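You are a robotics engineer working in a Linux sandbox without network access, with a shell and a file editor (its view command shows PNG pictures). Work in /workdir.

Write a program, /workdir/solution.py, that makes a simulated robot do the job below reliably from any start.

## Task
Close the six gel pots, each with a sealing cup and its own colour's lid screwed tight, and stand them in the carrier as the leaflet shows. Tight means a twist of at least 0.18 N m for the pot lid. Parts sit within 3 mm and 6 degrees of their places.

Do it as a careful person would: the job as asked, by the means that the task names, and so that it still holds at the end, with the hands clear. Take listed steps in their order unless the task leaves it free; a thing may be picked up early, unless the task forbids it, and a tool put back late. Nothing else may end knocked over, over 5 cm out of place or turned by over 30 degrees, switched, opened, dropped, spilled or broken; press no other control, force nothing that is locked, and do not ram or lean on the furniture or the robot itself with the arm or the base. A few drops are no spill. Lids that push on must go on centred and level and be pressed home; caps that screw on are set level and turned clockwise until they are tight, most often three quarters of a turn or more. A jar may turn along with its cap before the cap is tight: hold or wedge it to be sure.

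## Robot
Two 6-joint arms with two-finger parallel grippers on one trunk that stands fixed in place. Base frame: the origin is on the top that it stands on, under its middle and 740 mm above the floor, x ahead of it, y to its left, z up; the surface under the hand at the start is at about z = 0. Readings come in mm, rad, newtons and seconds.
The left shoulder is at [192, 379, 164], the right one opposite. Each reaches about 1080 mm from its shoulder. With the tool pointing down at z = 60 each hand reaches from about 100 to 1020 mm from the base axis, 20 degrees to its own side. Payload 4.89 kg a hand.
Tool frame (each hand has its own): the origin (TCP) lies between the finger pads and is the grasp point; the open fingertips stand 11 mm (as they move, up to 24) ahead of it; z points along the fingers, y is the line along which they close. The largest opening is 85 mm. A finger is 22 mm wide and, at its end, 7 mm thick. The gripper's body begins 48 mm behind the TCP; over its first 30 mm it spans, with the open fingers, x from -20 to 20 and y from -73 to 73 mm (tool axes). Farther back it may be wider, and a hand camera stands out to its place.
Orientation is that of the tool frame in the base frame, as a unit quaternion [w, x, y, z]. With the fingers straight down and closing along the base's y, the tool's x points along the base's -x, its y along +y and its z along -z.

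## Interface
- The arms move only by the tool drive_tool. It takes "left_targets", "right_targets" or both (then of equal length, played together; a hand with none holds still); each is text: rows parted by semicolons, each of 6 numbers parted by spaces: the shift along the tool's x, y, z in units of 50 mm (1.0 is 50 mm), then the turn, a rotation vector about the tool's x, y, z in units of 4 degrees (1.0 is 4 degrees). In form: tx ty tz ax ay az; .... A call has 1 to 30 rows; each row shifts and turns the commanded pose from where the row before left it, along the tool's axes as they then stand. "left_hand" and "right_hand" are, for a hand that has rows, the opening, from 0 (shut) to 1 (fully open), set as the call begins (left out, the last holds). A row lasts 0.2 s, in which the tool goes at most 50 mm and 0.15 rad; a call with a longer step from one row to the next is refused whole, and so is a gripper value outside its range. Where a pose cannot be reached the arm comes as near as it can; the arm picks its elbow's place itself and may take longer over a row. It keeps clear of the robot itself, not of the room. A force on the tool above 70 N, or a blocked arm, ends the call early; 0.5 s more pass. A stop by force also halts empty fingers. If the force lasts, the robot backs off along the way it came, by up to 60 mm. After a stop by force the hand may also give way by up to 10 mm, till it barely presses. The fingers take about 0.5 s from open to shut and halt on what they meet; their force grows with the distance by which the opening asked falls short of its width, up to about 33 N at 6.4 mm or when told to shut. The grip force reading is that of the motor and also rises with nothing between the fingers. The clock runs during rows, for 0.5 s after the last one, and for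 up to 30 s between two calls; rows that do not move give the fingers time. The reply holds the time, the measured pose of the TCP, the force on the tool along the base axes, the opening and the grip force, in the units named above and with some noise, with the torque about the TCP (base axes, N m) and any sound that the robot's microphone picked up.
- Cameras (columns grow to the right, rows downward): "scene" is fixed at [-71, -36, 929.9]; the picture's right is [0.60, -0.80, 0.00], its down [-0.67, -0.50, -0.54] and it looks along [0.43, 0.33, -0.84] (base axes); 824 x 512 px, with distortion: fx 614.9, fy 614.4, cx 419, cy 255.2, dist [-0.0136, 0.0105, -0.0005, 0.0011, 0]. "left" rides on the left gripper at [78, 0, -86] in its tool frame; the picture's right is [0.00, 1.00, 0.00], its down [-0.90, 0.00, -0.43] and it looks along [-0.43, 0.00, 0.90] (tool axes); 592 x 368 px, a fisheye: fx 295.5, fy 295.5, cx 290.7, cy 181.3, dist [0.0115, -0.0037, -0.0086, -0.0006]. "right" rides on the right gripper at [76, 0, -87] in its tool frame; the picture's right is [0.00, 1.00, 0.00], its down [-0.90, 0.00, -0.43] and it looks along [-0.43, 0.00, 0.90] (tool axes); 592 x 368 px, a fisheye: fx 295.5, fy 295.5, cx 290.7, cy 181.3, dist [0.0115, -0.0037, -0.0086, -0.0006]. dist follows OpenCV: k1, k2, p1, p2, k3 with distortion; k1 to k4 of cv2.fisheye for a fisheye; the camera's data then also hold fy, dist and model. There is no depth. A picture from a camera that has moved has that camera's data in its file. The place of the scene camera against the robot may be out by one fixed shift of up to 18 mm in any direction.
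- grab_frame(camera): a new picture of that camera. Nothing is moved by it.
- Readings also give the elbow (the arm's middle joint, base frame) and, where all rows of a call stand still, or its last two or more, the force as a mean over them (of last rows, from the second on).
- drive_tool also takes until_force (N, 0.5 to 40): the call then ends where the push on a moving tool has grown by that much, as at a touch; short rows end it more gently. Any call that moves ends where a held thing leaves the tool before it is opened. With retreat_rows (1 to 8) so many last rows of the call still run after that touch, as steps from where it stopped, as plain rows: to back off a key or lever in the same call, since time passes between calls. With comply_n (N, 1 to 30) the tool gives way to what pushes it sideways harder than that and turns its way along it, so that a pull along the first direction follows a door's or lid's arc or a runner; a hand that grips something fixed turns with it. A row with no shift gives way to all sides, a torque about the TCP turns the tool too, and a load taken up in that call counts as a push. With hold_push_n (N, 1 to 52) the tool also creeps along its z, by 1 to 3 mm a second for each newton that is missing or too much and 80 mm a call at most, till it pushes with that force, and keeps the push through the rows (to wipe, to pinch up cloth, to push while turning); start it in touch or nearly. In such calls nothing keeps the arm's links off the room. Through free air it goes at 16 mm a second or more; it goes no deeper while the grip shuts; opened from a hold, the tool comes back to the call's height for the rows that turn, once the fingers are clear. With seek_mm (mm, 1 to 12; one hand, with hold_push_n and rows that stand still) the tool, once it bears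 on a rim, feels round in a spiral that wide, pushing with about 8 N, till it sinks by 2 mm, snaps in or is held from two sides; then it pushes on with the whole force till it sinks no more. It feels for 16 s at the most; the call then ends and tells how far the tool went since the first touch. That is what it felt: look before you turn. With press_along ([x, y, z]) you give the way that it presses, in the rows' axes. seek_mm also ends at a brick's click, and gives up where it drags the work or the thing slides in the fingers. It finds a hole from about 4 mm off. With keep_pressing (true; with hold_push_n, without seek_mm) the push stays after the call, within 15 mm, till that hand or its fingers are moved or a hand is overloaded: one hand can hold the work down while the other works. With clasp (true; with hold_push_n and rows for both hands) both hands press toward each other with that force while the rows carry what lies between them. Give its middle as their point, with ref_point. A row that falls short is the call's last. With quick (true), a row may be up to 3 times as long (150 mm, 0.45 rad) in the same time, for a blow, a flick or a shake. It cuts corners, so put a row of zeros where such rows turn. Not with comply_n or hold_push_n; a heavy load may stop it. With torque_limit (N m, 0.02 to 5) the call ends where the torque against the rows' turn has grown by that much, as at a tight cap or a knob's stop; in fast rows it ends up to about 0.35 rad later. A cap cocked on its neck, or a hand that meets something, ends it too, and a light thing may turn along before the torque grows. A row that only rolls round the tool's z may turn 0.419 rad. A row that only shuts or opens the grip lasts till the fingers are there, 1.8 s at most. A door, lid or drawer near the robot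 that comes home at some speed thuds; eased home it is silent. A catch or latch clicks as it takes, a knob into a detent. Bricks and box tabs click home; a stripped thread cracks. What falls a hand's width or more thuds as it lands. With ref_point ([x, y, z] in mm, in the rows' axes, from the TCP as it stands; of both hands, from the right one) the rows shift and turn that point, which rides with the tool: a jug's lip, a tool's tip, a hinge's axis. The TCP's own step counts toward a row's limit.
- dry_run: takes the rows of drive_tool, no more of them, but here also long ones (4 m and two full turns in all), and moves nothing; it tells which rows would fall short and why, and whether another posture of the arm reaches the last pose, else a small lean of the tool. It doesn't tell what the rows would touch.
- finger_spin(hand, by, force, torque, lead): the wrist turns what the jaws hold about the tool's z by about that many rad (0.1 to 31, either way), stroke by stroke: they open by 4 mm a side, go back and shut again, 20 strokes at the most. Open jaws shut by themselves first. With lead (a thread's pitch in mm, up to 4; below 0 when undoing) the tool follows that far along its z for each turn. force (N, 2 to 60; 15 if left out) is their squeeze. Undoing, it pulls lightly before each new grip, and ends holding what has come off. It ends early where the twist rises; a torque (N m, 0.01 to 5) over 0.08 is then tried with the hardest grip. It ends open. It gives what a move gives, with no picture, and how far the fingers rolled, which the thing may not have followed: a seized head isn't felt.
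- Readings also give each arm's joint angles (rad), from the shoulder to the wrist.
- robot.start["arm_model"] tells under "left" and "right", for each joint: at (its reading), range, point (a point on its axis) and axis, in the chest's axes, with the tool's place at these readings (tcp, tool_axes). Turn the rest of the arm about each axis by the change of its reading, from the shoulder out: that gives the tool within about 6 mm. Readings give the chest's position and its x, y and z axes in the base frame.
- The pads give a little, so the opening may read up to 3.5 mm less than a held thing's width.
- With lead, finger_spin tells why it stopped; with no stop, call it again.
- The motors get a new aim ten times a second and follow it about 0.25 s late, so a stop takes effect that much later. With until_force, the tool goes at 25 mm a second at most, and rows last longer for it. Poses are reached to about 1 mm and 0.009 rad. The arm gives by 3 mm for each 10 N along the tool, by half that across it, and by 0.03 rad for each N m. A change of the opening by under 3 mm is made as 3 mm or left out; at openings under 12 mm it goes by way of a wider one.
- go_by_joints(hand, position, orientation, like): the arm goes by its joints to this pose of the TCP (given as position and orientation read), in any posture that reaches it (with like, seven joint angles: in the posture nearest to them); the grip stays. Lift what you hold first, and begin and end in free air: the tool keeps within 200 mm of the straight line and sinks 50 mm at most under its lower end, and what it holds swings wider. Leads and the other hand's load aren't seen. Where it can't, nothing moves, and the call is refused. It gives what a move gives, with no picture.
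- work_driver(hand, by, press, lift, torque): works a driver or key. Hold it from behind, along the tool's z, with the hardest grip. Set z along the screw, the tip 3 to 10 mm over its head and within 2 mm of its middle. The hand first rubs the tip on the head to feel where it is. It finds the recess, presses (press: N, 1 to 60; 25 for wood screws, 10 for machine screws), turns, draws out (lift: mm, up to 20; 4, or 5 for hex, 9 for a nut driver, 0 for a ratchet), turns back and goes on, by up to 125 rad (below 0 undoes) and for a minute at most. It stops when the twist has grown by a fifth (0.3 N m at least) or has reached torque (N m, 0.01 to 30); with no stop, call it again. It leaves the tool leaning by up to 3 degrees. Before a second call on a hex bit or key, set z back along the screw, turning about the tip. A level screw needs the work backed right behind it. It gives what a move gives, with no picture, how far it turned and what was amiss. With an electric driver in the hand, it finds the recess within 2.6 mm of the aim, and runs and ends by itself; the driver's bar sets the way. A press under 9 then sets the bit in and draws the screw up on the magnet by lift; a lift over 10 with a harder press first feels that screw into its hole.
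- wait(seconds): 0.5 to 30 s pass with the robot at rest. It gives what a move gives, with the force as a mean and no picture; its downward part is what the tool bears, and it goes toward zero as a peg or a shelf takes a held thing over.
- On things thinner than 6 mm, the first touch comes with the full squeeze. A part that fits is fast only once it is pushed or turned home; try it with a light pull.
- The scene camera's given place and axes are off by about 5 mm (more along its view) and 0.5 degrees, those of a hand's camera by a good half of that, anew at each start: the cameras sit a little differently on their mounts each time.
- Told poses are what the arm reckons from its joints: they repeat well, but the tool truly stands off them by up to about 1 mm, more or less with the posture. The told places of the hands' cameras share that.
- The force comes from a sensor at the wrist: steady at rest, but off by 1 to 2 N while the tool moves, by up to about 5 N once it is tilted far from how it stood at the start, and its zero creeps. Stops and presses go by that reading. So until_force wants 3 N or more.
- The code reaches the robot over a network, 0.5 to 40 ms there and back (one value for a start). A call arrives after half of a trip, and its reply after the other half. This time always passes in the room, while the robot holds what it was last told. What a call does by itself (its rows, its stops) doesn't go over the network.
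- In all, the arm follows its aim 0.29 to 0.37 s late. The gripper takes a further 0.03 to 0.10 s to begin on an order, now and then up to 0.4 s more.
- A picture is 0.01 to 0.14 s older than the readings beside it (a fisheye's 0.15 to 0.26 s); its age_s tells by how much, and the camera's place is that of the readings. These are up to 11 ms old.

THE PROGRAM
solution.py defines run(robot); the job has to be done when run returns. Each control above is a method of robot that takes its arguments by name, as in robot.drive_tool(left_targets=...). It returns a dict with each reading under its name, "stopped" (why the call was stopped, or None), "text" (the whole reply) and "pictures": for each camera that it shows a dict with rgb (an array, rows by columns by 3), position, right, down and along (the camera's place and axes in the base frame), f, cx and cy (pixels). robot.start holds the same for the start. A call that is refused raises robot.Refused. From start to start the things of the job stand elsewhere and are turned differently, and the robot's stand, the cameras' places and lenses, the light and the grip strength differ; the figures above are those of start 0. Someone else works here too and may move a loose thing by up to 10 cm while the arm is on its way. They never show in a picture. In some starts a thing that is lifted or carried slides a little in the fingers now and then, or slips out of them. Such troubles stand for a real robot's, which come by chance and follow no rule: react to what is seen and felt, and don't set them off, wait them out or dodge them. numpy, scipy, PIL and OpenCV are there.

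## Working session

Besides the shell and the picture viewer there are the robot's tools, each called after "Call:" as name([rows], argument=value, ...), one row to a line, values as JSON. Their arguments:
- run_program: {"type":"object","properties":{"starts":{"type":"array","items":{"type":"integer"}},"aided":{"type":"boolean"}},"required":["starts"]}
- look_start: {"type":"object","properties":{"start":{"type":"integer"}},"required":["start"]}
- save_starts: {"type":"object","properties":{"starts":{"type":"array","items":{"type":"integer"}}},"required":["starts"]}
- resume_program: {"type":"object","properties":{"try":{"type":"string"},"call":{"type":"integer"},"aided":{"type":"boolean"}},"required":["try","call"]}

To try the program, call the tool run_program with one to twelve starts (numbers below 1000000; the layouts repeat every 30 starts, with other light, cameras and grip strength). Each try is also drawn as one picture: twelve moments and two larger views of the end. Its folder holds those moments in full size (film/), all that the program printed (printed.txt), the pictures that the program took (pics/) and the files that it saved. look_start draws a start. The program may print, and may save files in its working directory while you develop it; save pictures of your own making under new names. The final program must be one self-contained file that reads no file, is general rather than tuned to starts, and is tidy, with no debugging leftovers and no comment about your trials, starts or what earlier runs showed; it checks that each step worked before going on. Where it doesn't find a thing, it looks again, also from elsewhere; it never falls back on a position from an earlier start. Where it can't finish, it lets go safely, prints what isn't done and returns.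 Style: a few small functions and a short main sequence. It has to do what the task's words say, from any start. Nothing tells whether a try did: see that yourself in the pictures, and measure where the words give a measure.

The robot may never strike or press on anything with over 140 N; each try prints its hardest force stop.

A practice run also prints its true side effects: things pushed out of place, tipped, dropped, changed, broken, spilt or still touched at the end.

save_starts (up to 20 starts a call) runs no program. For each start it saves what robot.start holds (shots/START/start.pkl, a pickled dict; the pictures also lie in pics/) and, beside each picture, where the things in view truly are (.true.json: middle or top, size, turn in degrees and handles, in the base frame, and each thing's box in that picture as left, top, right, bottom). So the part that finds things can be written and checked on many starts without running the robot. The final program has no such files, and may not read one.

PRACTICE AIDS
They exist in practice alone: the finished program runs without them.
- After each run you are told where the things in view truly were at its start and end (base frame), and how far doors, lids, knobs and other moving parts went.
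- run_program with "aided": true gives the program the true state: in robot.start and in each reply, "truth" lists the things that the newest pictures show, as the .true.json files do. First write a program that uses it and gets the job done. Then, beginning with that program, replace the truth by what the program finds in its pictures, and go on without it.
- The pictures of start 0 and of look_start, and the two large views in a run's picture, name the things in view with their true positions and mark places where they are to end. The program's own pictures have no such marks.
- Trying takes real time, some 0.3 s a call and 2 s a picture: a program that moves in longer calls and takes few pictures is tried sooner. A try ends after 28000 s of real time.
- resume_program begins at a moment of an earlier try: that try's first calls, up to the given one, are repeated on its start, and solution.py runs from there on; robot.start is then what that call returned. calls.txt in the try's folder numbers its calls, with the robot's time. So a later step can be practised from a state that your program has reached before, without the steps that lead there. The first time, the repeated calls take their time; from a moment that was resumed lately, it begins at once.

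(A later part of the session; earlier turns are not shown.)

```bash
cd /workdir && cat src/e_pick.py src/f_job.py src/z_debug.txt
```

```text
# ---------------------------------------------------------------- finding and taking parts

@dataclass
class Bench:
    """The working hand and what is known of the things on the work top."""
    hand: Hand
    carrier: Carrier = None
    calibrated: bool = False
    parts: list = field(default_factory=list)
    failed_grips: list = field(default_factory=list)
    setbacks: int = 0

    def elsewhere(self, distance):
        """A shift for the viewpoints, so that each new try sees things differently."""
        angle = 2.4 * self.setbacks
        return distance * min(self.setbacks / 2, 1) * np.array([0.5 * np.cos(angle), np.sin(angle)])


def look_around(bench):
    """Pictures of the whole work top."""
    places = [(430, 640), (300, 640), (430, 330), (310, 220), (430, -20), (290, -20)]
    if bench.hand.pose[1] < 300:
        places.reverse()
    bench.hand.travel(raised(bench.hand.pose, max(200 - bench.hand.pose[2], 0)))
    return [bench.hand.look_from(pose((*place + bench.elsewhere(70), 280.0))) for place in places]


def locate_carrier(bench):
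    views = look_around(bench)
    camera, grey = bench.hand.camera, Plan(views, MAT_TOP).grey()
    camera.gains = camera.gains * grey.mean() / grey
    carrier = find_carrier(views)
    if carrier is None:
        raise Setback("the carrier isn't to be seen")
    bench.carrier = carrier
    return views


def calibrate(bench):
    """Find the error of the camera's mount from views of the carrier with the wrist turned both ways, then the parts."""
    hand = bench.hand
    hand.camera.mount = np.zeros(6)
    around, carrier = locate_carrier(bench), bench.carrier
    views = [hand.look_from(pose((*carrier.pose[:2] + (dx, dy), z), np.radians(yaw))) for dx, dy, z, yaw in
             ((30, 0, 150, 0), (5, -30, 150, -90), (5, 0, 90, -90), (-5, 0, 90, 0), (5, 0, 90, 90), (5, 30, 150, 90))]
    carrier.pose, share = fit(views, carrier_outline(carrier.colours), carrier.pose, (20, 20, 0, 0.2, 0, 0),
                              (8, 5, 3, 2, 1.25), mount_spread=(4, 4, 6, 0.01, 0.01, 0.01))
    log("calib", carrier.pose[:4], share, hand.camera.mount[:3], hand.camera.mount[3:] * 100)  # DEBUG
    if share < 0.7:
        raise Setback("the views of the carrier don't agree")
    bench.parts, bench.calibrated = find_parts(around, carrier), True
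    log("survey", [sum(part.kind is kind for part in bench.parts) for kind in STACK])  # DEBUG


def needs_lean(hand, point):
    return hand.polar(point)[0] < 265


def leaning_out(point, bearing, angle):
    """A pose whose wrist leans away from the arm's base: so the arm reaches what lies close to it."""
    return pose(point, bearing, angle * np.array([-np.sin(bearing), np.cos(bearing)]))


def viewpoints(bench, point):
    """Two poses from which the camera sees this place at a slant, from either side."""
    hand = bench.hand
    distance, bearing = hand.polar(point)
    if needs_lean(hand, point):
        centre = shifted(leaning_out((*point[:2], 30.0), bearing, 0.45), (0, 0, 120))
    else:
        centre = pose((*hand.at_polar(max(distance - 45, 275), bearing), 150.0))
        centre[0] = min(centre[0], LANE_X + 50)
    across = np.array([-np.sin(bearing), np.cos(bearing)])
    return [np.r_[centre[:2] + (side + bench.elsewhere(25)[1]) * across, centre[2:]] for side in (45, -45)]


def inspect(bench, guess):
    """Look closely where a part was last seen; returns it as it is now, and the views."""
    views = [bench.hand.look_from(p, gap=85) for p in viewpoints(bench, guess.pose)]
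    found = find_parts(views, bench.carrier, guess.pose, 115)
    bench.parts = found + [part for part in bench.parts if part is not guess and all(apart(part.pose, new.pose) > 35 for new in found)]
    for part in found:
        if str(part) == str(guess) and apart(part.pose, guess.pose) < 25:
            return part, views
    raise Setback(f"the {guess} isn't where it was")


def room_at(bench, points, ignore=None):
    """How far these points are from the nearest other thing, seen from above."""
    gaps = [np.linalg.norm(points[..., :2] - part.pose[:2], axis=-1) - part.kind.radius for part in bench.parts if part is not ignore]
    return np.min([bench.carrier.distance(points), *gaps], axis=0)


def opening_for(kind):
    return 2 * kind.radius + 11


def grip_pose(part, attitude):
    """Where the TCP holds this part, with the tool turned and leaning like the given pose."""
    kind, slant = part.kind, tilt_of(attitude)
    floor = MAT_TOP if part.pose[2] > MAT_TOP / 4 else 0.0
    bite = min(kind.height - kind.tip_height, 8.0)
    contact = placed(part.pose, (0, 0, kind.tip_height + bite))
    sideways = 5.0 if slant > LEVEL else 0.0
    bite = min(bite, (contact[2] - floor - 1.5 - (11 - sideways) * np.sin(slant)) / np.cos(slant))
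    return shifted(np.r_[contact, attitude[3:]], (-sideways, 0, tip_length(2 * kind.radius) - bite))


def failed_grips_at(bench, part):
    return [attitude for attitude in bench.failed_grips if apart(attitude, part.pose) < 30]


def plan_grip(bench, part):
    """The turn and lean of the tool that leave the fingers the most room and haven't failed before."""
    hand, half = bench.hand, opening_for(part.kind) / 2 + 8
    corners = np.array([(x, y, 0) for x in (-11, 0, 11) for y in (-half, half)])

    def cost(attitude):
        room = room_at(bench, placed(attitude, corners), part).min()
        slope = abs(frame_of(attitude)[:2, 1] @ frame_of(part.pose)[:2, 2])
        likeness = sum(max(0.7 - abs(attitude[3] - failed[3]), 0) for failed in failed_grips_at(bench, part))
        return max(12 - room, 0) + 35 * slope + 2 * abs(attitude[3]) + 20 * tilt_of(attitude) + 10 * likeness

    distance, bearing = hand.polar(part.pose)
    attitudes = [pose(part.pose[:3], yaw) for yaw in np.radians(np.arange(-90, 91, 7.5)) if distance > 245]
    if distance < 290:
        attitudes += [leaning_out(part.pose[:3], bearing + swerve, angle)
                      for swerve in np.radians(np.arange(-30, 31, 15)) for angle in np.radians([14, 25, 34])]
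    for attitude in sorted(attitudes, key=cost):
        grip = grip_pose(part, attitude)
        if hand.reaches(shifted(grip, (0, 0, 55)), shifted(grip, (0, 0, 25)), grip):
            return attitude
    bench.failed_grips.append(part.pose)
    raise Setback(f"the {part} is out of reach")


def grasp(bench, part, views, attitude):
    """Check the part once more from just above, then take it and lift it."""
    hand, kind = bench.hand, part.kind
    last = hand.look_from(shifted(grip_pose(part, attitude), (0, 0, 50)), gap=opening_for(kind))
    measured, _ = measure([*views, last], kind, part.colour, part.pose)
    _, share = fit([last], part_outline(kind, part.colour), measured, (0.7, 0.7, 0.5, 0, 0, 0), (2, 1.25), slack=1.8)
    log("grasp", part, measured[:3], np.degrees(measured[4:]), "att", np.degrees(attitude[3:]), share, truth(hand, measured))  # DEBUG
    if share > 0.5:
        part.pose = measured
        grip = grip_pose(part, attitude)
        hand.feel(shifted(grip, (0, 0, 8)), 5.0, 4.0)
        if not hand.stopped:
            hand.feel(grip, 5.0)
        if hand.pose[2] < grip[2] + 1.5:
            hand.set_gap(kind.squeeze)
        if not hand.holds(kind): log("  missed", hand.pose[:3] - grip[:3], hand.gap, hand.stopped[:70])  # DEBUG
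    if not hand.holds(kind):
        bench.failed_grips.append(attitude)
        let_go(hand, kind)
        raise Setback(f"the fingers missed the {part}")
    bench.parts = [other for other in bench.parts if other is not part]
    offset = (part.pose[:3] - hand.pose[:3]) @ frame_of(hand.pose) * (1, 0, 1)
    hand.load = Load(part, offset, np.clip(attitude[4:] - part.pose[4:], -0.55, 0.55))
    hand.back_off()


def let_go(hand, kind, distance=45.0):
    hand.load = None
    hand.set_gap(opening_for(kind))
    hand.back_off(distance)


def free_hand(bench):
    """Stand the load on a free stretch of mat beside the carrier; if it has slipped out, note where to look for it."""
    hand, load = bench.hand, bench.hand.load
    if load is None:
        return
    if hand.holds(load.part.kind):
        spots = placed(bench.carrier.pose, [(x, side * y, 0) for x in range(-30, 91, 15) for y in range(180, 301, 15) for side in (1, -1)])
        spots = spots[[not needs_lean(hand, spot - (15, 0, 0)) for spot in spots]]
        merit = np.minimum(room_at(bench, spots), 55) - 0.01 * np.linalg.norm(spots - hand.pose[:3], axis=1)
        goal = shifted(pose((*spots[merit.argmax()][:2], MAT_TOP), np.clip(hand.pose[3], -1.6, 1.6), load.lean), -load.offset)
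        hand.travel(raised(goal, 45))
        hand.feel(raised(goal, -10), 4.0, 2.5)
        log("  set down", load.part, hand.pose[:3] - goal[:3], hand.gap)  # DEBUG
    load.part.pose = pose((*placed(hand.pose, load.offset)[:2], MAT_TOP))
    bench.parts.append(load.part)
    let_go(hand, load.part.kind)


def pick(bench, kind, colours):
    """Take a loose part of this kind and one of these colours, so that it sits level in the fingers."""
    def choice():
        return [part for part in bench.parts if part.kind is kind and part.colour in colours]

    def awkwardness(part):
        aslant = tilt_of(part.pose) > LEVEL or needs_lean(bench.hand, part.pose)
        return len(failed_grips_at(bench, part)) // 2, aslant, apart(part.pose, bench.carrier.pose)

    if not choice():
        bench.hand.set_gap(85)
        bench.parts = find_parts(look_around(bench), bench.carrier)
        log("survey", [sum(part.kind is kind for part in bench.parts) for kind in STACK])  # DEBUG
    if not choice():
        raise Setback(f"no {' or '.join(sorted(colours))} {kind.name} is to be seen")
    part, views = inspect(bench, min(choice(), key=awkwardness))
    attitude = plan_grip(bench, part)
    grasp(bench, part, views, attitude)
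    if max(tilt_of(part.pose), tilt_of(attitude)) > LEVEL:
        raise Setback(f"the {part} has to be stood level and taken afresh")


# ---------------------------------------------------------------- putting together

@dataclass
class Place:
    """A hole of the carrier and how many parts of the stack are home in it."""
    row: int
    colour: str
    stage: int = 0

    def __str__(self):
        return f"{self.colour} place of the {('far', 'near')[self.row]} row"


def sight(bench, place, stage):
    """Check that the place holds so many parts of the stack. Returns the view and the middle of the topmost, on the hole's floor."""
    hand, carrier = bench.hand, bench.carrier
    view = hand.look_from(pose((*carrier.hole(place.row, place.colour)[:2] + (42, 0), TRAVEL_HEIGHT)))
    moved, share = fit([view], carrier_outline(carrier.colours), carrier.pose, (2, 2, 0, 0.015, 0, 0), (4, 2, 1.25), slack=1.5)
    if share < 0.45:
        locate_carrier(bench)
        raise Setback("the carrier has moved")
    carrier.pose = moved
    hole = carrier.hole(place.row, place.colour)
    for seen in (3, 2, 0, 1):  # an empty hole's far wall looks like a pot's rim, so it is tried first
        middle, top_share = fit([view], top_outline(seen, place.colour), pose(hole), (1.5, 1.5, 0, 0, 0, 0), slack=1.5)
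        if top_share > 0.72 and apart(middle, hole) < 3.5:
            log("  seen", seen, place.colour, place.row, middle[:2], "-hole", middle[:2] - hole[:2], share, top_share, truth(hand, middle))  # DEBUG
            record("seen", hand, view, place, seen)  # DEBUG
            place.stage = min(place.stage, seen)
            if seen == stage:
                return view, middle[:3]
            break
    record("odd", hand, view, place, stage)  # DEBUG
    raise Setback(f"the {place} doesn't look as it should")


def check_grip(hand, view):
    """Measure where the load sits in the fingers, as it may have slid."""
    load, kind = hand.load, hand.load.part.kind
    expected = shifted(hand.pose, load.offset)
    spread = (1.5, 1.5, 0.0 if kind is POT else 1.0, 0, 0, 0)
    found, share = fit([view], part_outline(kind, load.part.colour), expected, spread, slack=1.5)
    log("  in hand", found[:3] - expected[:3], share, "true", truth(hand, expected), expected[:3] + kind.height / 2 * UP, hand.gap)  # DEBUG
    if share < 0.35 or np.linalg.norm(found - expected) > 3.5:
        raise Setback(f"the {load.part} has slid in the fingers")
    load.offset = (found[:3] - hand.pose[:3]) @ frame_of(hand.pose)


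def lower_onto(hand, middle):
    """Lower the load onto its seat, feeling for the way in if it bears on the rim."""
    part = hand.load.part
    home = shifted(pose(middle + part.kind.seat * UP), -hand.load.offset)
    for height in (25, 18, 14):
        hand.move(raised(home, height), step=20.0)
    hand.feel(raised(home, -4), 4.0, 1.5)
    log("  lowered", hand.pose[:3] - home[:3], hand.force, hand.stopped[27:50])  # DEBUG
    if hand.pose[2] > home[2] + CAUGHT:
        hand.drive([STILL] * 3, hold_push_n=9, seek_mm=4)
        log("  sought", hand.pose[:3] - home[:3], hand.force, hand.stopped[27:50])  # DEBUG
    if hand.pose[2] > home[2] + CAUGHT:
        raise Setback(f"the {part} rests on the rim")


def press_cup(hand, middle):
    """Push the cup home with the fingertips on its flange; a cocked one is taken back."""
    load, held_at = hand.load, hand.pose
    gap = CUP_RECESS + CUP.radius - 7
    home = pose(middle + (CUP.seat + CUP.height + tip_length(gap)) * UP)
    let_go(hand, CUP, 16)
    hand.move(raised(home, 10), gap=gap)
    rest = hand.force
    hand.feel(raised(home, -3), 3.0, 1.5)
    log("  cup touch", hand.pose[:3] - home[:3], hand.gap)  # DEBUG
    for force in (20, 33, 42, 50) if hand.pose[2] < home[2] + 6.5 else ():
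        hand.press(force, rest)
        log("    pressed", force, hand.force - rest, hand.pose[:3] - home[:3], hand.gap)  # DEBUG
        if force > 30 and hand.pose[2] < home[2] + 0.6:
            break
    is_home = hand.pose[2] < home[2] + 1.5
    load_height = (hand.force - rest)[2] / 3
    hand.nudge(np.r_[-0.17 * load_height * hand.inward(), load_height + 15])
    if not is_home:
        hand.move(raised(held_at, 10), gap=opening_for(CUP))
        hand.feel(held_at)
        hand.set_gap(CUP.squeeze)
        hand.load = load
        raise Setback("the cup sits cocked")


def twist(hand, grip, angle, push, torque, wedge=0.0):
    """Take the lid afresh, bear down and turn it clockwise. True if the twist rose to this torque, in N m."""
    hand.set_gap(opening_for(LID))
    start = pose(grip, min(hand.pose[3] + angle, WRIST_SPAN - hand.joints[0]))
    hand.move(raised(start, 3))
    hand.move(start)
    hand.set_gap(LID.squeeze)
    hand.drive([STILL, STILL])
    if not hand.holds(LID):
        raise Setback("the lid isn't on its pot")
    hand.press(push, hand.force)
    if wedge:
        hand.nudge(np.r_[wedge * hand.inward(), 0.0])
    before, felt = hand.pose, hand.force  # DEBUG
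    row = np.array([0, 0, LID_PITCH * TWIST_STEP / (2 * np.pi), 0, 0, TWIST_STEP])
    hand.drive([row] * int(angle / TWIST_STEP), torque_limit=torque)
    log("    twist", torque, felt, "by", round(np.degrees(before[3] - hand.pose[3])), "at", hand.pose[:3] - grip, hand.force, hand.stopped[27:50], truth(hand, grip, True))  # DEBUG
    return "torque grew" in hand.stopped


def screw_lid(hand, middle):
    """Screw the lid well past tight; bearing down keeps the pot from turning along. One that binds early is taken back."""
    load, hand.load = hand.load, None
    grip = middle + (LID.seat + 1.5 + tip_length(2 * LID.radius)) * UP
    if twist(hand, grip, 4.2, 9, 0.12):
        hand.move(pose(grip + UP, WRIST_SPAN + 0.25 - hand.joints[0]))
        hand.load = load
        raise Setback(f"the {load.part} binds")
    for _ in range(3):
        if twist(hand, grip, 4.2, 24, 0.2):
            break
    if not any(twist(hand, grip, 0.9, *effort) for effort in ((26, 0.27), (28, 0.27, 2.5), (28, 0.23, 3.5))):
        raise Unfinished(f"the {load.part} doesn't get tight")
    let_go(hand, LID)


def add_part(bench, stage, places):
    """Fetch the next part of the stack for one of these places, put it home and see that it is."""
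    hand, kind = bench.hand, STACK[stage]
    pick(bench, kind, {"white"} if kind is CUP else {place.colour for place in places})
    place = next(place for place in places if hand.load.part.colour in ("white", place.colour))
    view, middle = sight(bench, place, stage)
    check_grip(hand, view)
    lower_onto(hand, middle)
    if kind is POT:
        let_go(hand, POT)
    elif kind is CUP:
        press_cup(hand, middle)
    else:
        screw_lid(hand, middle)
    place.stage += 1
    sight(bench, place, place.stage)


def assemble(bench, places):
    """All pots, then all cups, then all lids. After a setback the hand is freed and the step is tried afresh."""
    for _ in range(10 * PATIENCE):
        stage = min(place.stage for place in places)
        if stage == len(STACK):
            return
        try:
            free_hand(bench)
            if not bench.calibrated:
                calibrate(bench)
            add_part(bench, stage, [place for place in places if place.stage == stage])
            bench.setbacks = 0
        except Setback as setback:
            log("SETBACK", setback, bench.hand.pose[:3], bench.hand.gap)  # DEBUG
            bench.setbacks += 1
            if bench.setbacks == PATIENCE:
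                raise Unfinished(setback) from None


def withdraw(bench):
    """Put down whatever is held and lift the hand clear."""
    hand = bench.hand
    for _ in range(3):
        with suppress(Setback, hand.robot.Refused):
            free_hand(bench)
            hand.set_gap(min(hand.gap + 11, 85))
            return hand.travel(pose((400.0, 300.0, 220.0)))


def run(robot):
    bench = Bench(Hand(robot, "left"))
    places = [Place(row, colour) for colour in HUES for row in (0, 1)]
    try:
        Hand(robot, "right").move(pose((380.0, -440.0, 330.0)), pose((200.0, -780.0, 380.0), -1.2))
        assemble(bench, places)
    except (Setback, Unfinished, robot.Refused) as trouble:
        print("Stopped:", trouble)
    finally:  # DEBUG
        dump()  # DEBUG
    withdraw(bench)
    for place in places:
        if place.stage < len(STACK):
            print(f"Not done: the {place} lacks its", ", ".join(kind.name for kind in STACK[place.stage:]))


import pickle, re
np.set_printoptions(precision=1, suppress=True, linewidth=200)
RECORDS = []
def log(*a):
    with open("log.txt", "a") as f: print(re.sub(r"(?<=\S) +", " ", " ".join(str(round(float(x), 2) if isinstance(x, (float, np.floating)) else x) for x in a)), file=f)
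def sounds(reply):
    m = re.search(r"(?i)[^\n]*(sound|heard|microphone)[^\n]*", reply.get("text") or "")
    if m: log("  SOUND", m.group(0)[:150])
def truth(hand, p, yaw=False):
    return " ".join("%s%s%s" % (t["name"][-3:], np.array(t["centre"]), ("y%d" % t["yaw"] if yaw else "") + ("t%d" % t["tilt"] if t["tilt"] else "")) for t in hand.truth if "centre" in t and apart(t["centre"], p) < 25)
def record(tag, hand, view, place, seen):
    load = hand.load
    RECORDS.append(dict(tag=tag, pic=view.picture, pose=hand.pose.copy(), gap=hand.gap, mount=hand.camera.mount.copy(), gains=hand.camera.gains.copy(), kind=load and load.part.kind.name, colour=place.colour, row=place.row, seen=seen, offset=load and load.offset.copy(), truth=hand.truth))
def dump(): pickle.dump(RECORDS, open("held.pkl", "wb"))
```

```bash
cd /workdir && cat src/b_vision.py src/c_find.py; cat build.py; cat tmp/short.sh
```

```text
# ---------------------------------------------------------------- vision

class Camera:
    """What all pictures share: the error of the camera's mount and its colour cast."""

    def __init__(self):
        self.mount = np.zeros(6)
        self.gains = np.ones(3, np.float32)


class View:
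    """One picture of the hand camera."""

    def __init__(self, camera, picture, hand_pose, gap):
        self.camera, self.picture = camera, picture
        self.rgb = cv2.GaussianBlur(picture["rgb"].astype(np.float32), (0, 0), 0.6)
        self.told_axes = np.array([picture[name] for name in ("right", "down", "along")], float)
        self.free = self.clear_of_fingers(hand_pose, gap)

    def clear_of_fingers(self, hand_pose, gap):
        free = np.pad(np.ones(np.subtract(self.rgb.shape[:2], 6), np.float32), 3)
        tip, half = tip_length(gap), gap / 2
        pad = [(x, y, z) for x in (-13, 13) for y in (half - 1.5, half + 11) for z in (tip + 2, tip - 50)]
        links = [(x, y, z) for x in (-20, 20) for y, z in ((half + 2, tip - 40), (half + 22, tip - 38), (half, -60), (75, -60))]
        for corners in (pad, links):
            for side in (-1, 1):
                outline = self.pixels(hand_pose[:3] + np.multiply(corners, (1, side, 1)) @ tool_axes(hand_pose).T)
                cv2.fillConvexPoly(free, cv2.convexHull(outline.astype(np.int32)), 0.0)
        return free

    def eye(self):
        return self.picture["position"] + self.camera.mount[:3] @ self.told_axes

    def pixels(self, points):
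        local = (points - self.eye()) @ (turn(self.camera.mount[3:]) @ self.told_axes).T
        off_axis = np.hypot(local[..., 0], local[..., 1]) + 1e-9
        angle = np.arctan2(off_axis, local[..., 2])
        bent = angle * np.polyval([*self.picture["dist"][::-1], 1.0], np.minimum(angle, 1.3) ** 2)
        return local[..., :2] * (self.picture["f"] * bent / off_axis)[..., None] + (self.picture["cx"], self.picture["cy"])

    def sample(self, points):
        """The colours at a table of points, and which of them are in sight."""
        at = self.pixels(points).astype(np.float32)
        rgb = cv2.remap(self.rgb, at, None, cv2.INTER_LINEAR)
        return rgb * self.camera.gains, (cv2.remap(self.free, at, None, cv2.INTER_NEAREST) > 0) & (rgb.max(-1) > 8)

    def sees(self, point):
        return self.sample(point + 15 * np.array([[(1, 0, 0), (-1, 0, 0), (0, 1, 0), (0, -1, 0)]]))[1].all()


# An outline is a table of edge points. Its columns: the place, the outward direction, the colour weights that
# fall off outward, and the radius and height of a circle that the line of sight has to pass:
# inside of it, or outside where the radius is below zero.

def circle(radius, height, contrast, window=(np.inf, 0.0)):
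    angles = np.linspace(0, 2 * np.pi, 60, endpoint=False)
    outward = np.c_[np.cos(angles), np.sin(angles), 0 * angles]
    return np.c_[radius * outward + height * UP, outward, np.tile([*contrast, *window], (len(angles), 1))]


def rectangle(centre, half, contrast, step):
    rows = []
    for outward in np.array([(1, 0, 0), (0, 1, 0), (-1, 0, 0), (0, -1, 0)]):
        along = np.cross(UP, outward)
        depth, width = np.abs(outward[:2]) @ half, np.abs(along[:2]) @ half - 3
        for offset in np.linspace(-width, width, int(2 * width / step) + 1):
            rows.append([*(centre + depth * outward + offset * along), *outward, *contrast, np.inf, 0.0])
    return np.array(rows)


def part_outline(kind, colour):
    if kind is CUP:
        return np.vstack([circle(CUP.radius, CUP.height, (0.0, 0.3, 0.7)), circle(CUP_RECESS, CUP.height, (-0.3, -0.4, -0.3))])
    if kind is LID:
        return np.vstack([circle(LID.radius, height, TINTS[colour], (-LID.radius, LID.height - height)) for height in (0.0, LID.height)])
    gleam = np.add(TINTS[colour], 0.4)
    return np.vstack([circle(*POT_MOUTH, gleam, POT_GEL), circle(*POT_GEL, gleam, POT_MOUTH)])


def carrier_outline(colours):
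    labels = [rectangle((LABEL_X, PITCH * (i - 1), 0.7), LABEL_HALF, TINTS[colour], 3) for i, colour in enumerate(colours)]
    return np.vstack([rectangle((0, 0, 0), CARRIER_HALF, WOOD, 5), *labels])


def top_outline(stage, colour):
    """What shows at a hole that holds so many parts of the stack, seen from the robot's side; its origin is the hole's floor."""
    if stage == 0:
        return circle(HOLE_RADIUS, CARRIER_TOP - HOLE_FLOOR - 2, (-0.5, -0.4, -0.1))
    kind = STACK[stage - 1]
    if kind is POT:
        rim = circle(*POT_RIM, -WOOD)
        return rim[rim[:, 0] > -2]
    outline = part_outline(kind, colour)
    outline[:, [2, 10]] += kind.seat
    return outline


def in_window(view, outline, p):
    eye = (view.eye() - p[:3]) @ frame_of(p)
    crossing = eye + (outline[:, :3] - eye) * ((outline[:, 10] - eye[2]) / (outline[:, 2] - eye[2]))[:, None]
    return np.hypot(crossing[:, 0], crossing[:, 1]) * np.sign(outline[:, 9]) < outline[:, 9]


def slide_onto(views, outline, start, reach, heights=(0.0,)):
    """The start pose, shifted to where the outline has the most contrast."""
    steps = np.linspace(-reach, reach, 2 * int(reach / 1.8) + 1)
    shifts = np.array([(x, y, z) for x in steps for y in steps for z in heights])
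    score = np.zeros(len(shifts))
    for view in views:
        rows = outline[in_window(view, outline, start)][::2]
        if len(rows) == 0:
            continue
        points, outward = placed(start, rows[:, :3]) + shifts[:, None], rows[:, 3:6] @ frame_of(start).T
        (inner, free_in), (outer, free_out) = view.sample(points - 1.3 * outward), view.sample(points + 1.3 * outward)
        fall = ((inner - outer) * rows[:, 6:9]).sum(2) / (inner.mean(2) + outer.mean(2) + 10)
        score += (np.clip(fall, -0.05, 0.15) * (free_in & free_out)).sum(1)
    return np.r_[start[:3] + shifts[score.argmax()], start[3:]]


def find_edges(view, outline, p, reach):
    """Search across the outline: which points have an edge, its pixel and normal, and how many are in sight."""
    points, outward = placed(p, outline[:, :3]), outline[:, 3:6] @ frame_of(p).T
    steps = np.arange(-reach - 0.5, reach + 0.6, 0.25)
    rgb, free = view.sample(points[:, None] + outward[:, None] * steps[:, None])
    in_sight = free.all(1) & in_window(view, outline, p)
    fall = -4 * gaussian_filter1d((rgb * outline[:, None, 6:9]).sum(2), 1.2, axis=1, order=1, mode="nearest")
    peaks = (fall[:, 1:-1] > fall[:, :-2]) & (fall[:, 1:-1] >= fall[:, 2:])
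    best = 1 + np.argmax(peaks * fall[:, 1:-1] * (1 - 0.5 * (steps[1:-1] / steps[-1]) ** 2), axis=1)
    before, peak, after = (fall[np.arange(len(best)), best + i] for i in (-1, 0, 1))
    found = in_sight & (peak > before) & (peak >= after) & (peak > 0.025 * rgb.mean((1, 2)))
    offset = steps[best] + 0.125 * (before - after) / np.minimum(before - 2 * peak + after, -1e-6)
    edge = (points + outward * offset[:, None])[found]
    seen = view.pixels(edge)
    along = view.pixels(edge + np.cross(frame_of(p)[:, 2], outward[found])) - seen
    return found, seen, along[:, ::-1] * (1, -1) / np.linalg.norm(along, axis=1, keepdims=True), in_sight.sum()


def fit(views, outline, start, spread, reaches=(3.0, 2.0, 1.25), mount_spread=STILL, slack=0.9):
    """Lay the outline on its edges in all views; the spreads tell how far pose and camera mount may give.

    Returns the pose and the share of the outline in sight that lies on an edge.
    """
    camera = views[0].camera
    first, spreads = np.r_[start, camera.mount], np.r_[spread, mount_spread]
    basis = np.diag(spreads)[spreads > 0]
    amounts = np.zeros(len(basis))

    def misses(trial):
        p, camera.mount = np.split(first + trial @ basis, 2)
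        points = placed(p, outline[:, :3])
        return np.concatenate([((view.pixels(points[found]) - seen) * normal).sum(1)
                               for view, (found, seen, normal, _) in zip(views, edges)])

    for reach in reaches:
        edges = [find_edges(view, outline, start + amounts @ basis[:, :6], reach) for view in views]
        amounts = least_squares(lambda trial: np.r_[misses(trial), trial], amounts, loss="soft_l1", f_scale=0.25 * reach,
                                ftol=1e-4).x
    in_sight = max(sum(edge[3] for edge in edges), 30)
    return start + amounts @ basis[:, :6], np.sum(np.abs(misses(amounts)) < slack) / in_sight


@dataclass
class Part:
    kind: Kind
    colour: str
    pose: np.ndarray

    def __str__(self):
        return f"{self.colour} {self.kind.name}"


@dataclass
class Carrier:
    pose: np.ndarray
    colours: list  # of the labels, along the carrier's y

    def hole(self, row, colour):
        return placed(self.pose, (HOLE_XS[row], PITCH * (self.colours.index(colour) - 1), HOLE_FLOOR - CARRIER_TOP))

    def distance(self, points):
        """From its outline, seen from above; below zero inside."""
        beyond = np.abs((points - self.pose[:3]) @ frame_of(self.pose))[..., :2] - CARRIER_HALF
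        return np.linalg.norm(np.maximum(beyond, 0), axis=-1) + np.minimum(beyond.max(-1), 0)


class Plan:
    """The views laid together on the work top: maps of where each colour is, and of how pale it is."""

    CELL = 2.0

    def __init__(self, views, height):
        self.points = np.stack(np.meshgrid(np.arange(*WORK_X, self.CELL), np.arange(*WORK_Y, self.CELL), height, indexing="ij"), -1)[:, :, 0]
        total, sums = 1e-9, 0.0
        for view in views:
            rgb, free = view.sample(self.points)
            hue, saturation, _ = cv2.split(cv2.cvtColor(rgb, cv2.COLOR_RGB2HSV))
            layers = [((hue - low) % 360 < high - low) & (saturation > 0.2) for low, high in HUES.values()]
            glare = rgb.min(2) > 190
            weight = free * np.where(glare, 0.1, 1.0) * (100 / np.linalg.norm(self.points - view.eye(), axis=2)) ** 6
            total, sums = total + weight, sums + weight * np.array([*layers, np.log(rgb.min(2) + 10), *np.moveaxis(rgb, 2, 0)])
        self.seen = total > 1e-5
        self.maps = dict(zip([*HUES, "white", "red", "green", "blue"], (sums / total).astype(np.float32)))

    def grey(self):
        """The colour of the mat, as the greater part of what is dull in the picture."""
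        rgb = np.stack([self.maps[name][self.seen] for name in ("red", "green", "blue")], 1)
        return np.median(rgb[rgb.min(1) > 0.72 * rgb.max(1)], axis=0)

    def mean_round(self, name, inner, outer):
        cells = np.arange(-20, 21) * self.CELL
        radius = np.hypot(cells[:, None], cells)
        ring = ((radius >= inner) & (radius < outer)).astype(np.float32)
        seen = self.seen.astype(np.float32)
        return cv2.filter2D(self.maps[name] * seen, -1, ring) / (cv2.filter2D(seen, -1, ring) + 0.05 * ring.sum())

    def discs(self, name, least):
        score = (self.mean_round(name, 0, 21) - self.mean_round(name, 29, 35)) * self.seen
        return self.points[(score == maximum_filter(score, 15)) & (score > least)]

    def labels(self, colour):
        mask = cv2.morphologyEx((self.maps[colour] > 0.4).astype(np.uint8), cv2.MORPH_CLOSE, np.ones((3, 3)))
        for contour in cv2.findContours(mask, cv2.RETR_EXTERNAL, cv2.CHAIN_APPROX_SIMPLE)[0]:
            (column, row), size, _ = cv2.minAreaRect(contour)
            if np.all(np.abs(np.sort(size) * self.CELL - np.multiply(LABEL_HALF, 2)) < 12):
                yield colour, self.points[round(row), round(column)]


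def find_carrier(views):
    """The carrier, from its row of three coloured labels and its outline; None if it isn't seen."""
    plan = Plan(views, CARRIER_TOP)
    labels = [label for colour in HUES for label in plan.labels(colour)]
    best, best_share = None, 0.5
    for first, middle, last in permutations(labels, 3):
        span = last[1] - first[1]
        colours = [first[0], middle[0], last[0]]
        if len(set(colours)) == 3 and abs(np.hypot(*span[:2]) - 2 * PITCH) < 15 and apart(first[1] + span / 2, middle[1]) < 10:
            start = shifted(pose(middle[1], np.arctan2(-span[0], span[1])), (-LABEL_X, 0, 0))
            p, share = fit(views, carrier_outline(colours), start, (20, 20, 0, 0.2, 0, 0), (8, 5, 3, 2), slack=2.5)
            if share > best_share:
                best, best_share = Carrier(p, colours), share
    return best


def measure(views, kind, colour, near):
    """The pose of a part that rests about here, and how well its outline fits.

    It stands level on the mat or on the table, or tilted over the mat's edge.
    """
    outline, face = part_outline(kind, colour), kind.height * UP
    slope = 0.36 if kind is CUP else 0.23
    rests = [(MAT_TOP, (0, 0)), (0.0, (0, 0))] + [(6.0, lean) for lean in ((slope, 0), (-slope, 0), (0, slope), (0, -slope))]
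    best, best_share, best_merit = None, 0.0, -1.0
    for height, lean in rests:
        start = slide_onto(views, outline, shifted(pose(np.r_[near[:2], height] + face, 0.0, lean), -face), 9.0)
        spread = (10, 10, 1.0, 0, 0.1, 0.1) if any(lean) else (10, 10, 0.3, 0, 0, 0)
        p, share = fit(views, outline, start, spread, (3, 2, 1.25))
        merit = share - (0.1 if any(lean) else 0.0)
        if merit > best_merit:
            best, best_share, best_merit = p, share, merit
        if share > 0.88 or height == 0 and best_share < 0.3:
            break
    if tilt_of(best) < LEVEL:
        best = pose((*placed(best, face)[:2], MAT_TOP * (best[2] > MAT_TOP / 2)))
    return best, best_share


def has_lettering(views, p):
    """Whether a pale line of print runs across the middle of the face, as on a lid."""
    strips = np.array([[(x, y, LID.height) for x in np.linspace(-11, 11, 12)] for y in (0, -7, 7)])
    points = np.concatenate([placed(np.r_[p[:3], yaw, p[4:]], strips) for yaw in np.arange(0, np.pi, 0.15)])
    paler = []
    for view in views:
        rgb, _ = view.sample(points)
        pale = np.median(rgb.min(2) / (rgb.max(2) + 1), axis=1).reshape(-1, 3)
        paler.append(pale[:, 0] - pale[:, 1:].max(1))
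    return np.median(paler, axis=0).max() > 0.035


def identify(views, colour, point):
    """The part that makes this patch of colour, or None."""
    views = sorted((view for view in views if view.sees(point)), key=lambda view: np.linalg.norm(view.eye() - point))[:3]
    for kind in ((LID, POT) if colour in HUES else (CUP,)) if views else ():
        p, share = measure(views, kind, colour, point)
        if (share > 0.8 and has_lettering(views, p)) if kind is LID else share > 0.58:
            return Part(kind, colour, p)
    return None


def find_parts(views, carrier, around=(0.0, 0.0), radius=np.inf):
    """The loose parts in sight that aren't in the carrier."""
    plan = Plan(views, 18.0)
    parts = []
    for colour, least in (*((colour, 0.47) for colour in HUES), ("white", 0.22)):
        for point in plan.discs(colour, least):
            if apart(point, around) < radius and carrier.distance(point) > 0 and all(apart(point, part.pose) > 35 for part in parts):
                parts += filter(None, [identify(views, colour, point)])
    return parts


import glob,sys
text=''.join(open(f).read() for f in sorted(glob.glob('/workdir/src/[a-y]_*.py')))
if 'final' in sys.argv: text=''.join(l for l in text.splitlines(True) if '# DEBUG' not in l)
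else: text+=open('/workdir/src/z_debug.txt').read()
compile(text,'solution','exec'); open('/workdir/solution.py','w').write(text); print(len(text.splitlines()),'lines')
#!/bin/bash
sed -e 's/d*): the force on the tool changed by as muc.*/F/' -e 's/d*): it sank.*/SANK/' -e 's/stopped in row . (left hand): the held thing left the tool; the commanded pose is now the measured one/LEFT/' -e 's/d*): the torque grew by the amount/TQ/' -e 's/  */ /g' "$@" | cut -c1-170
```

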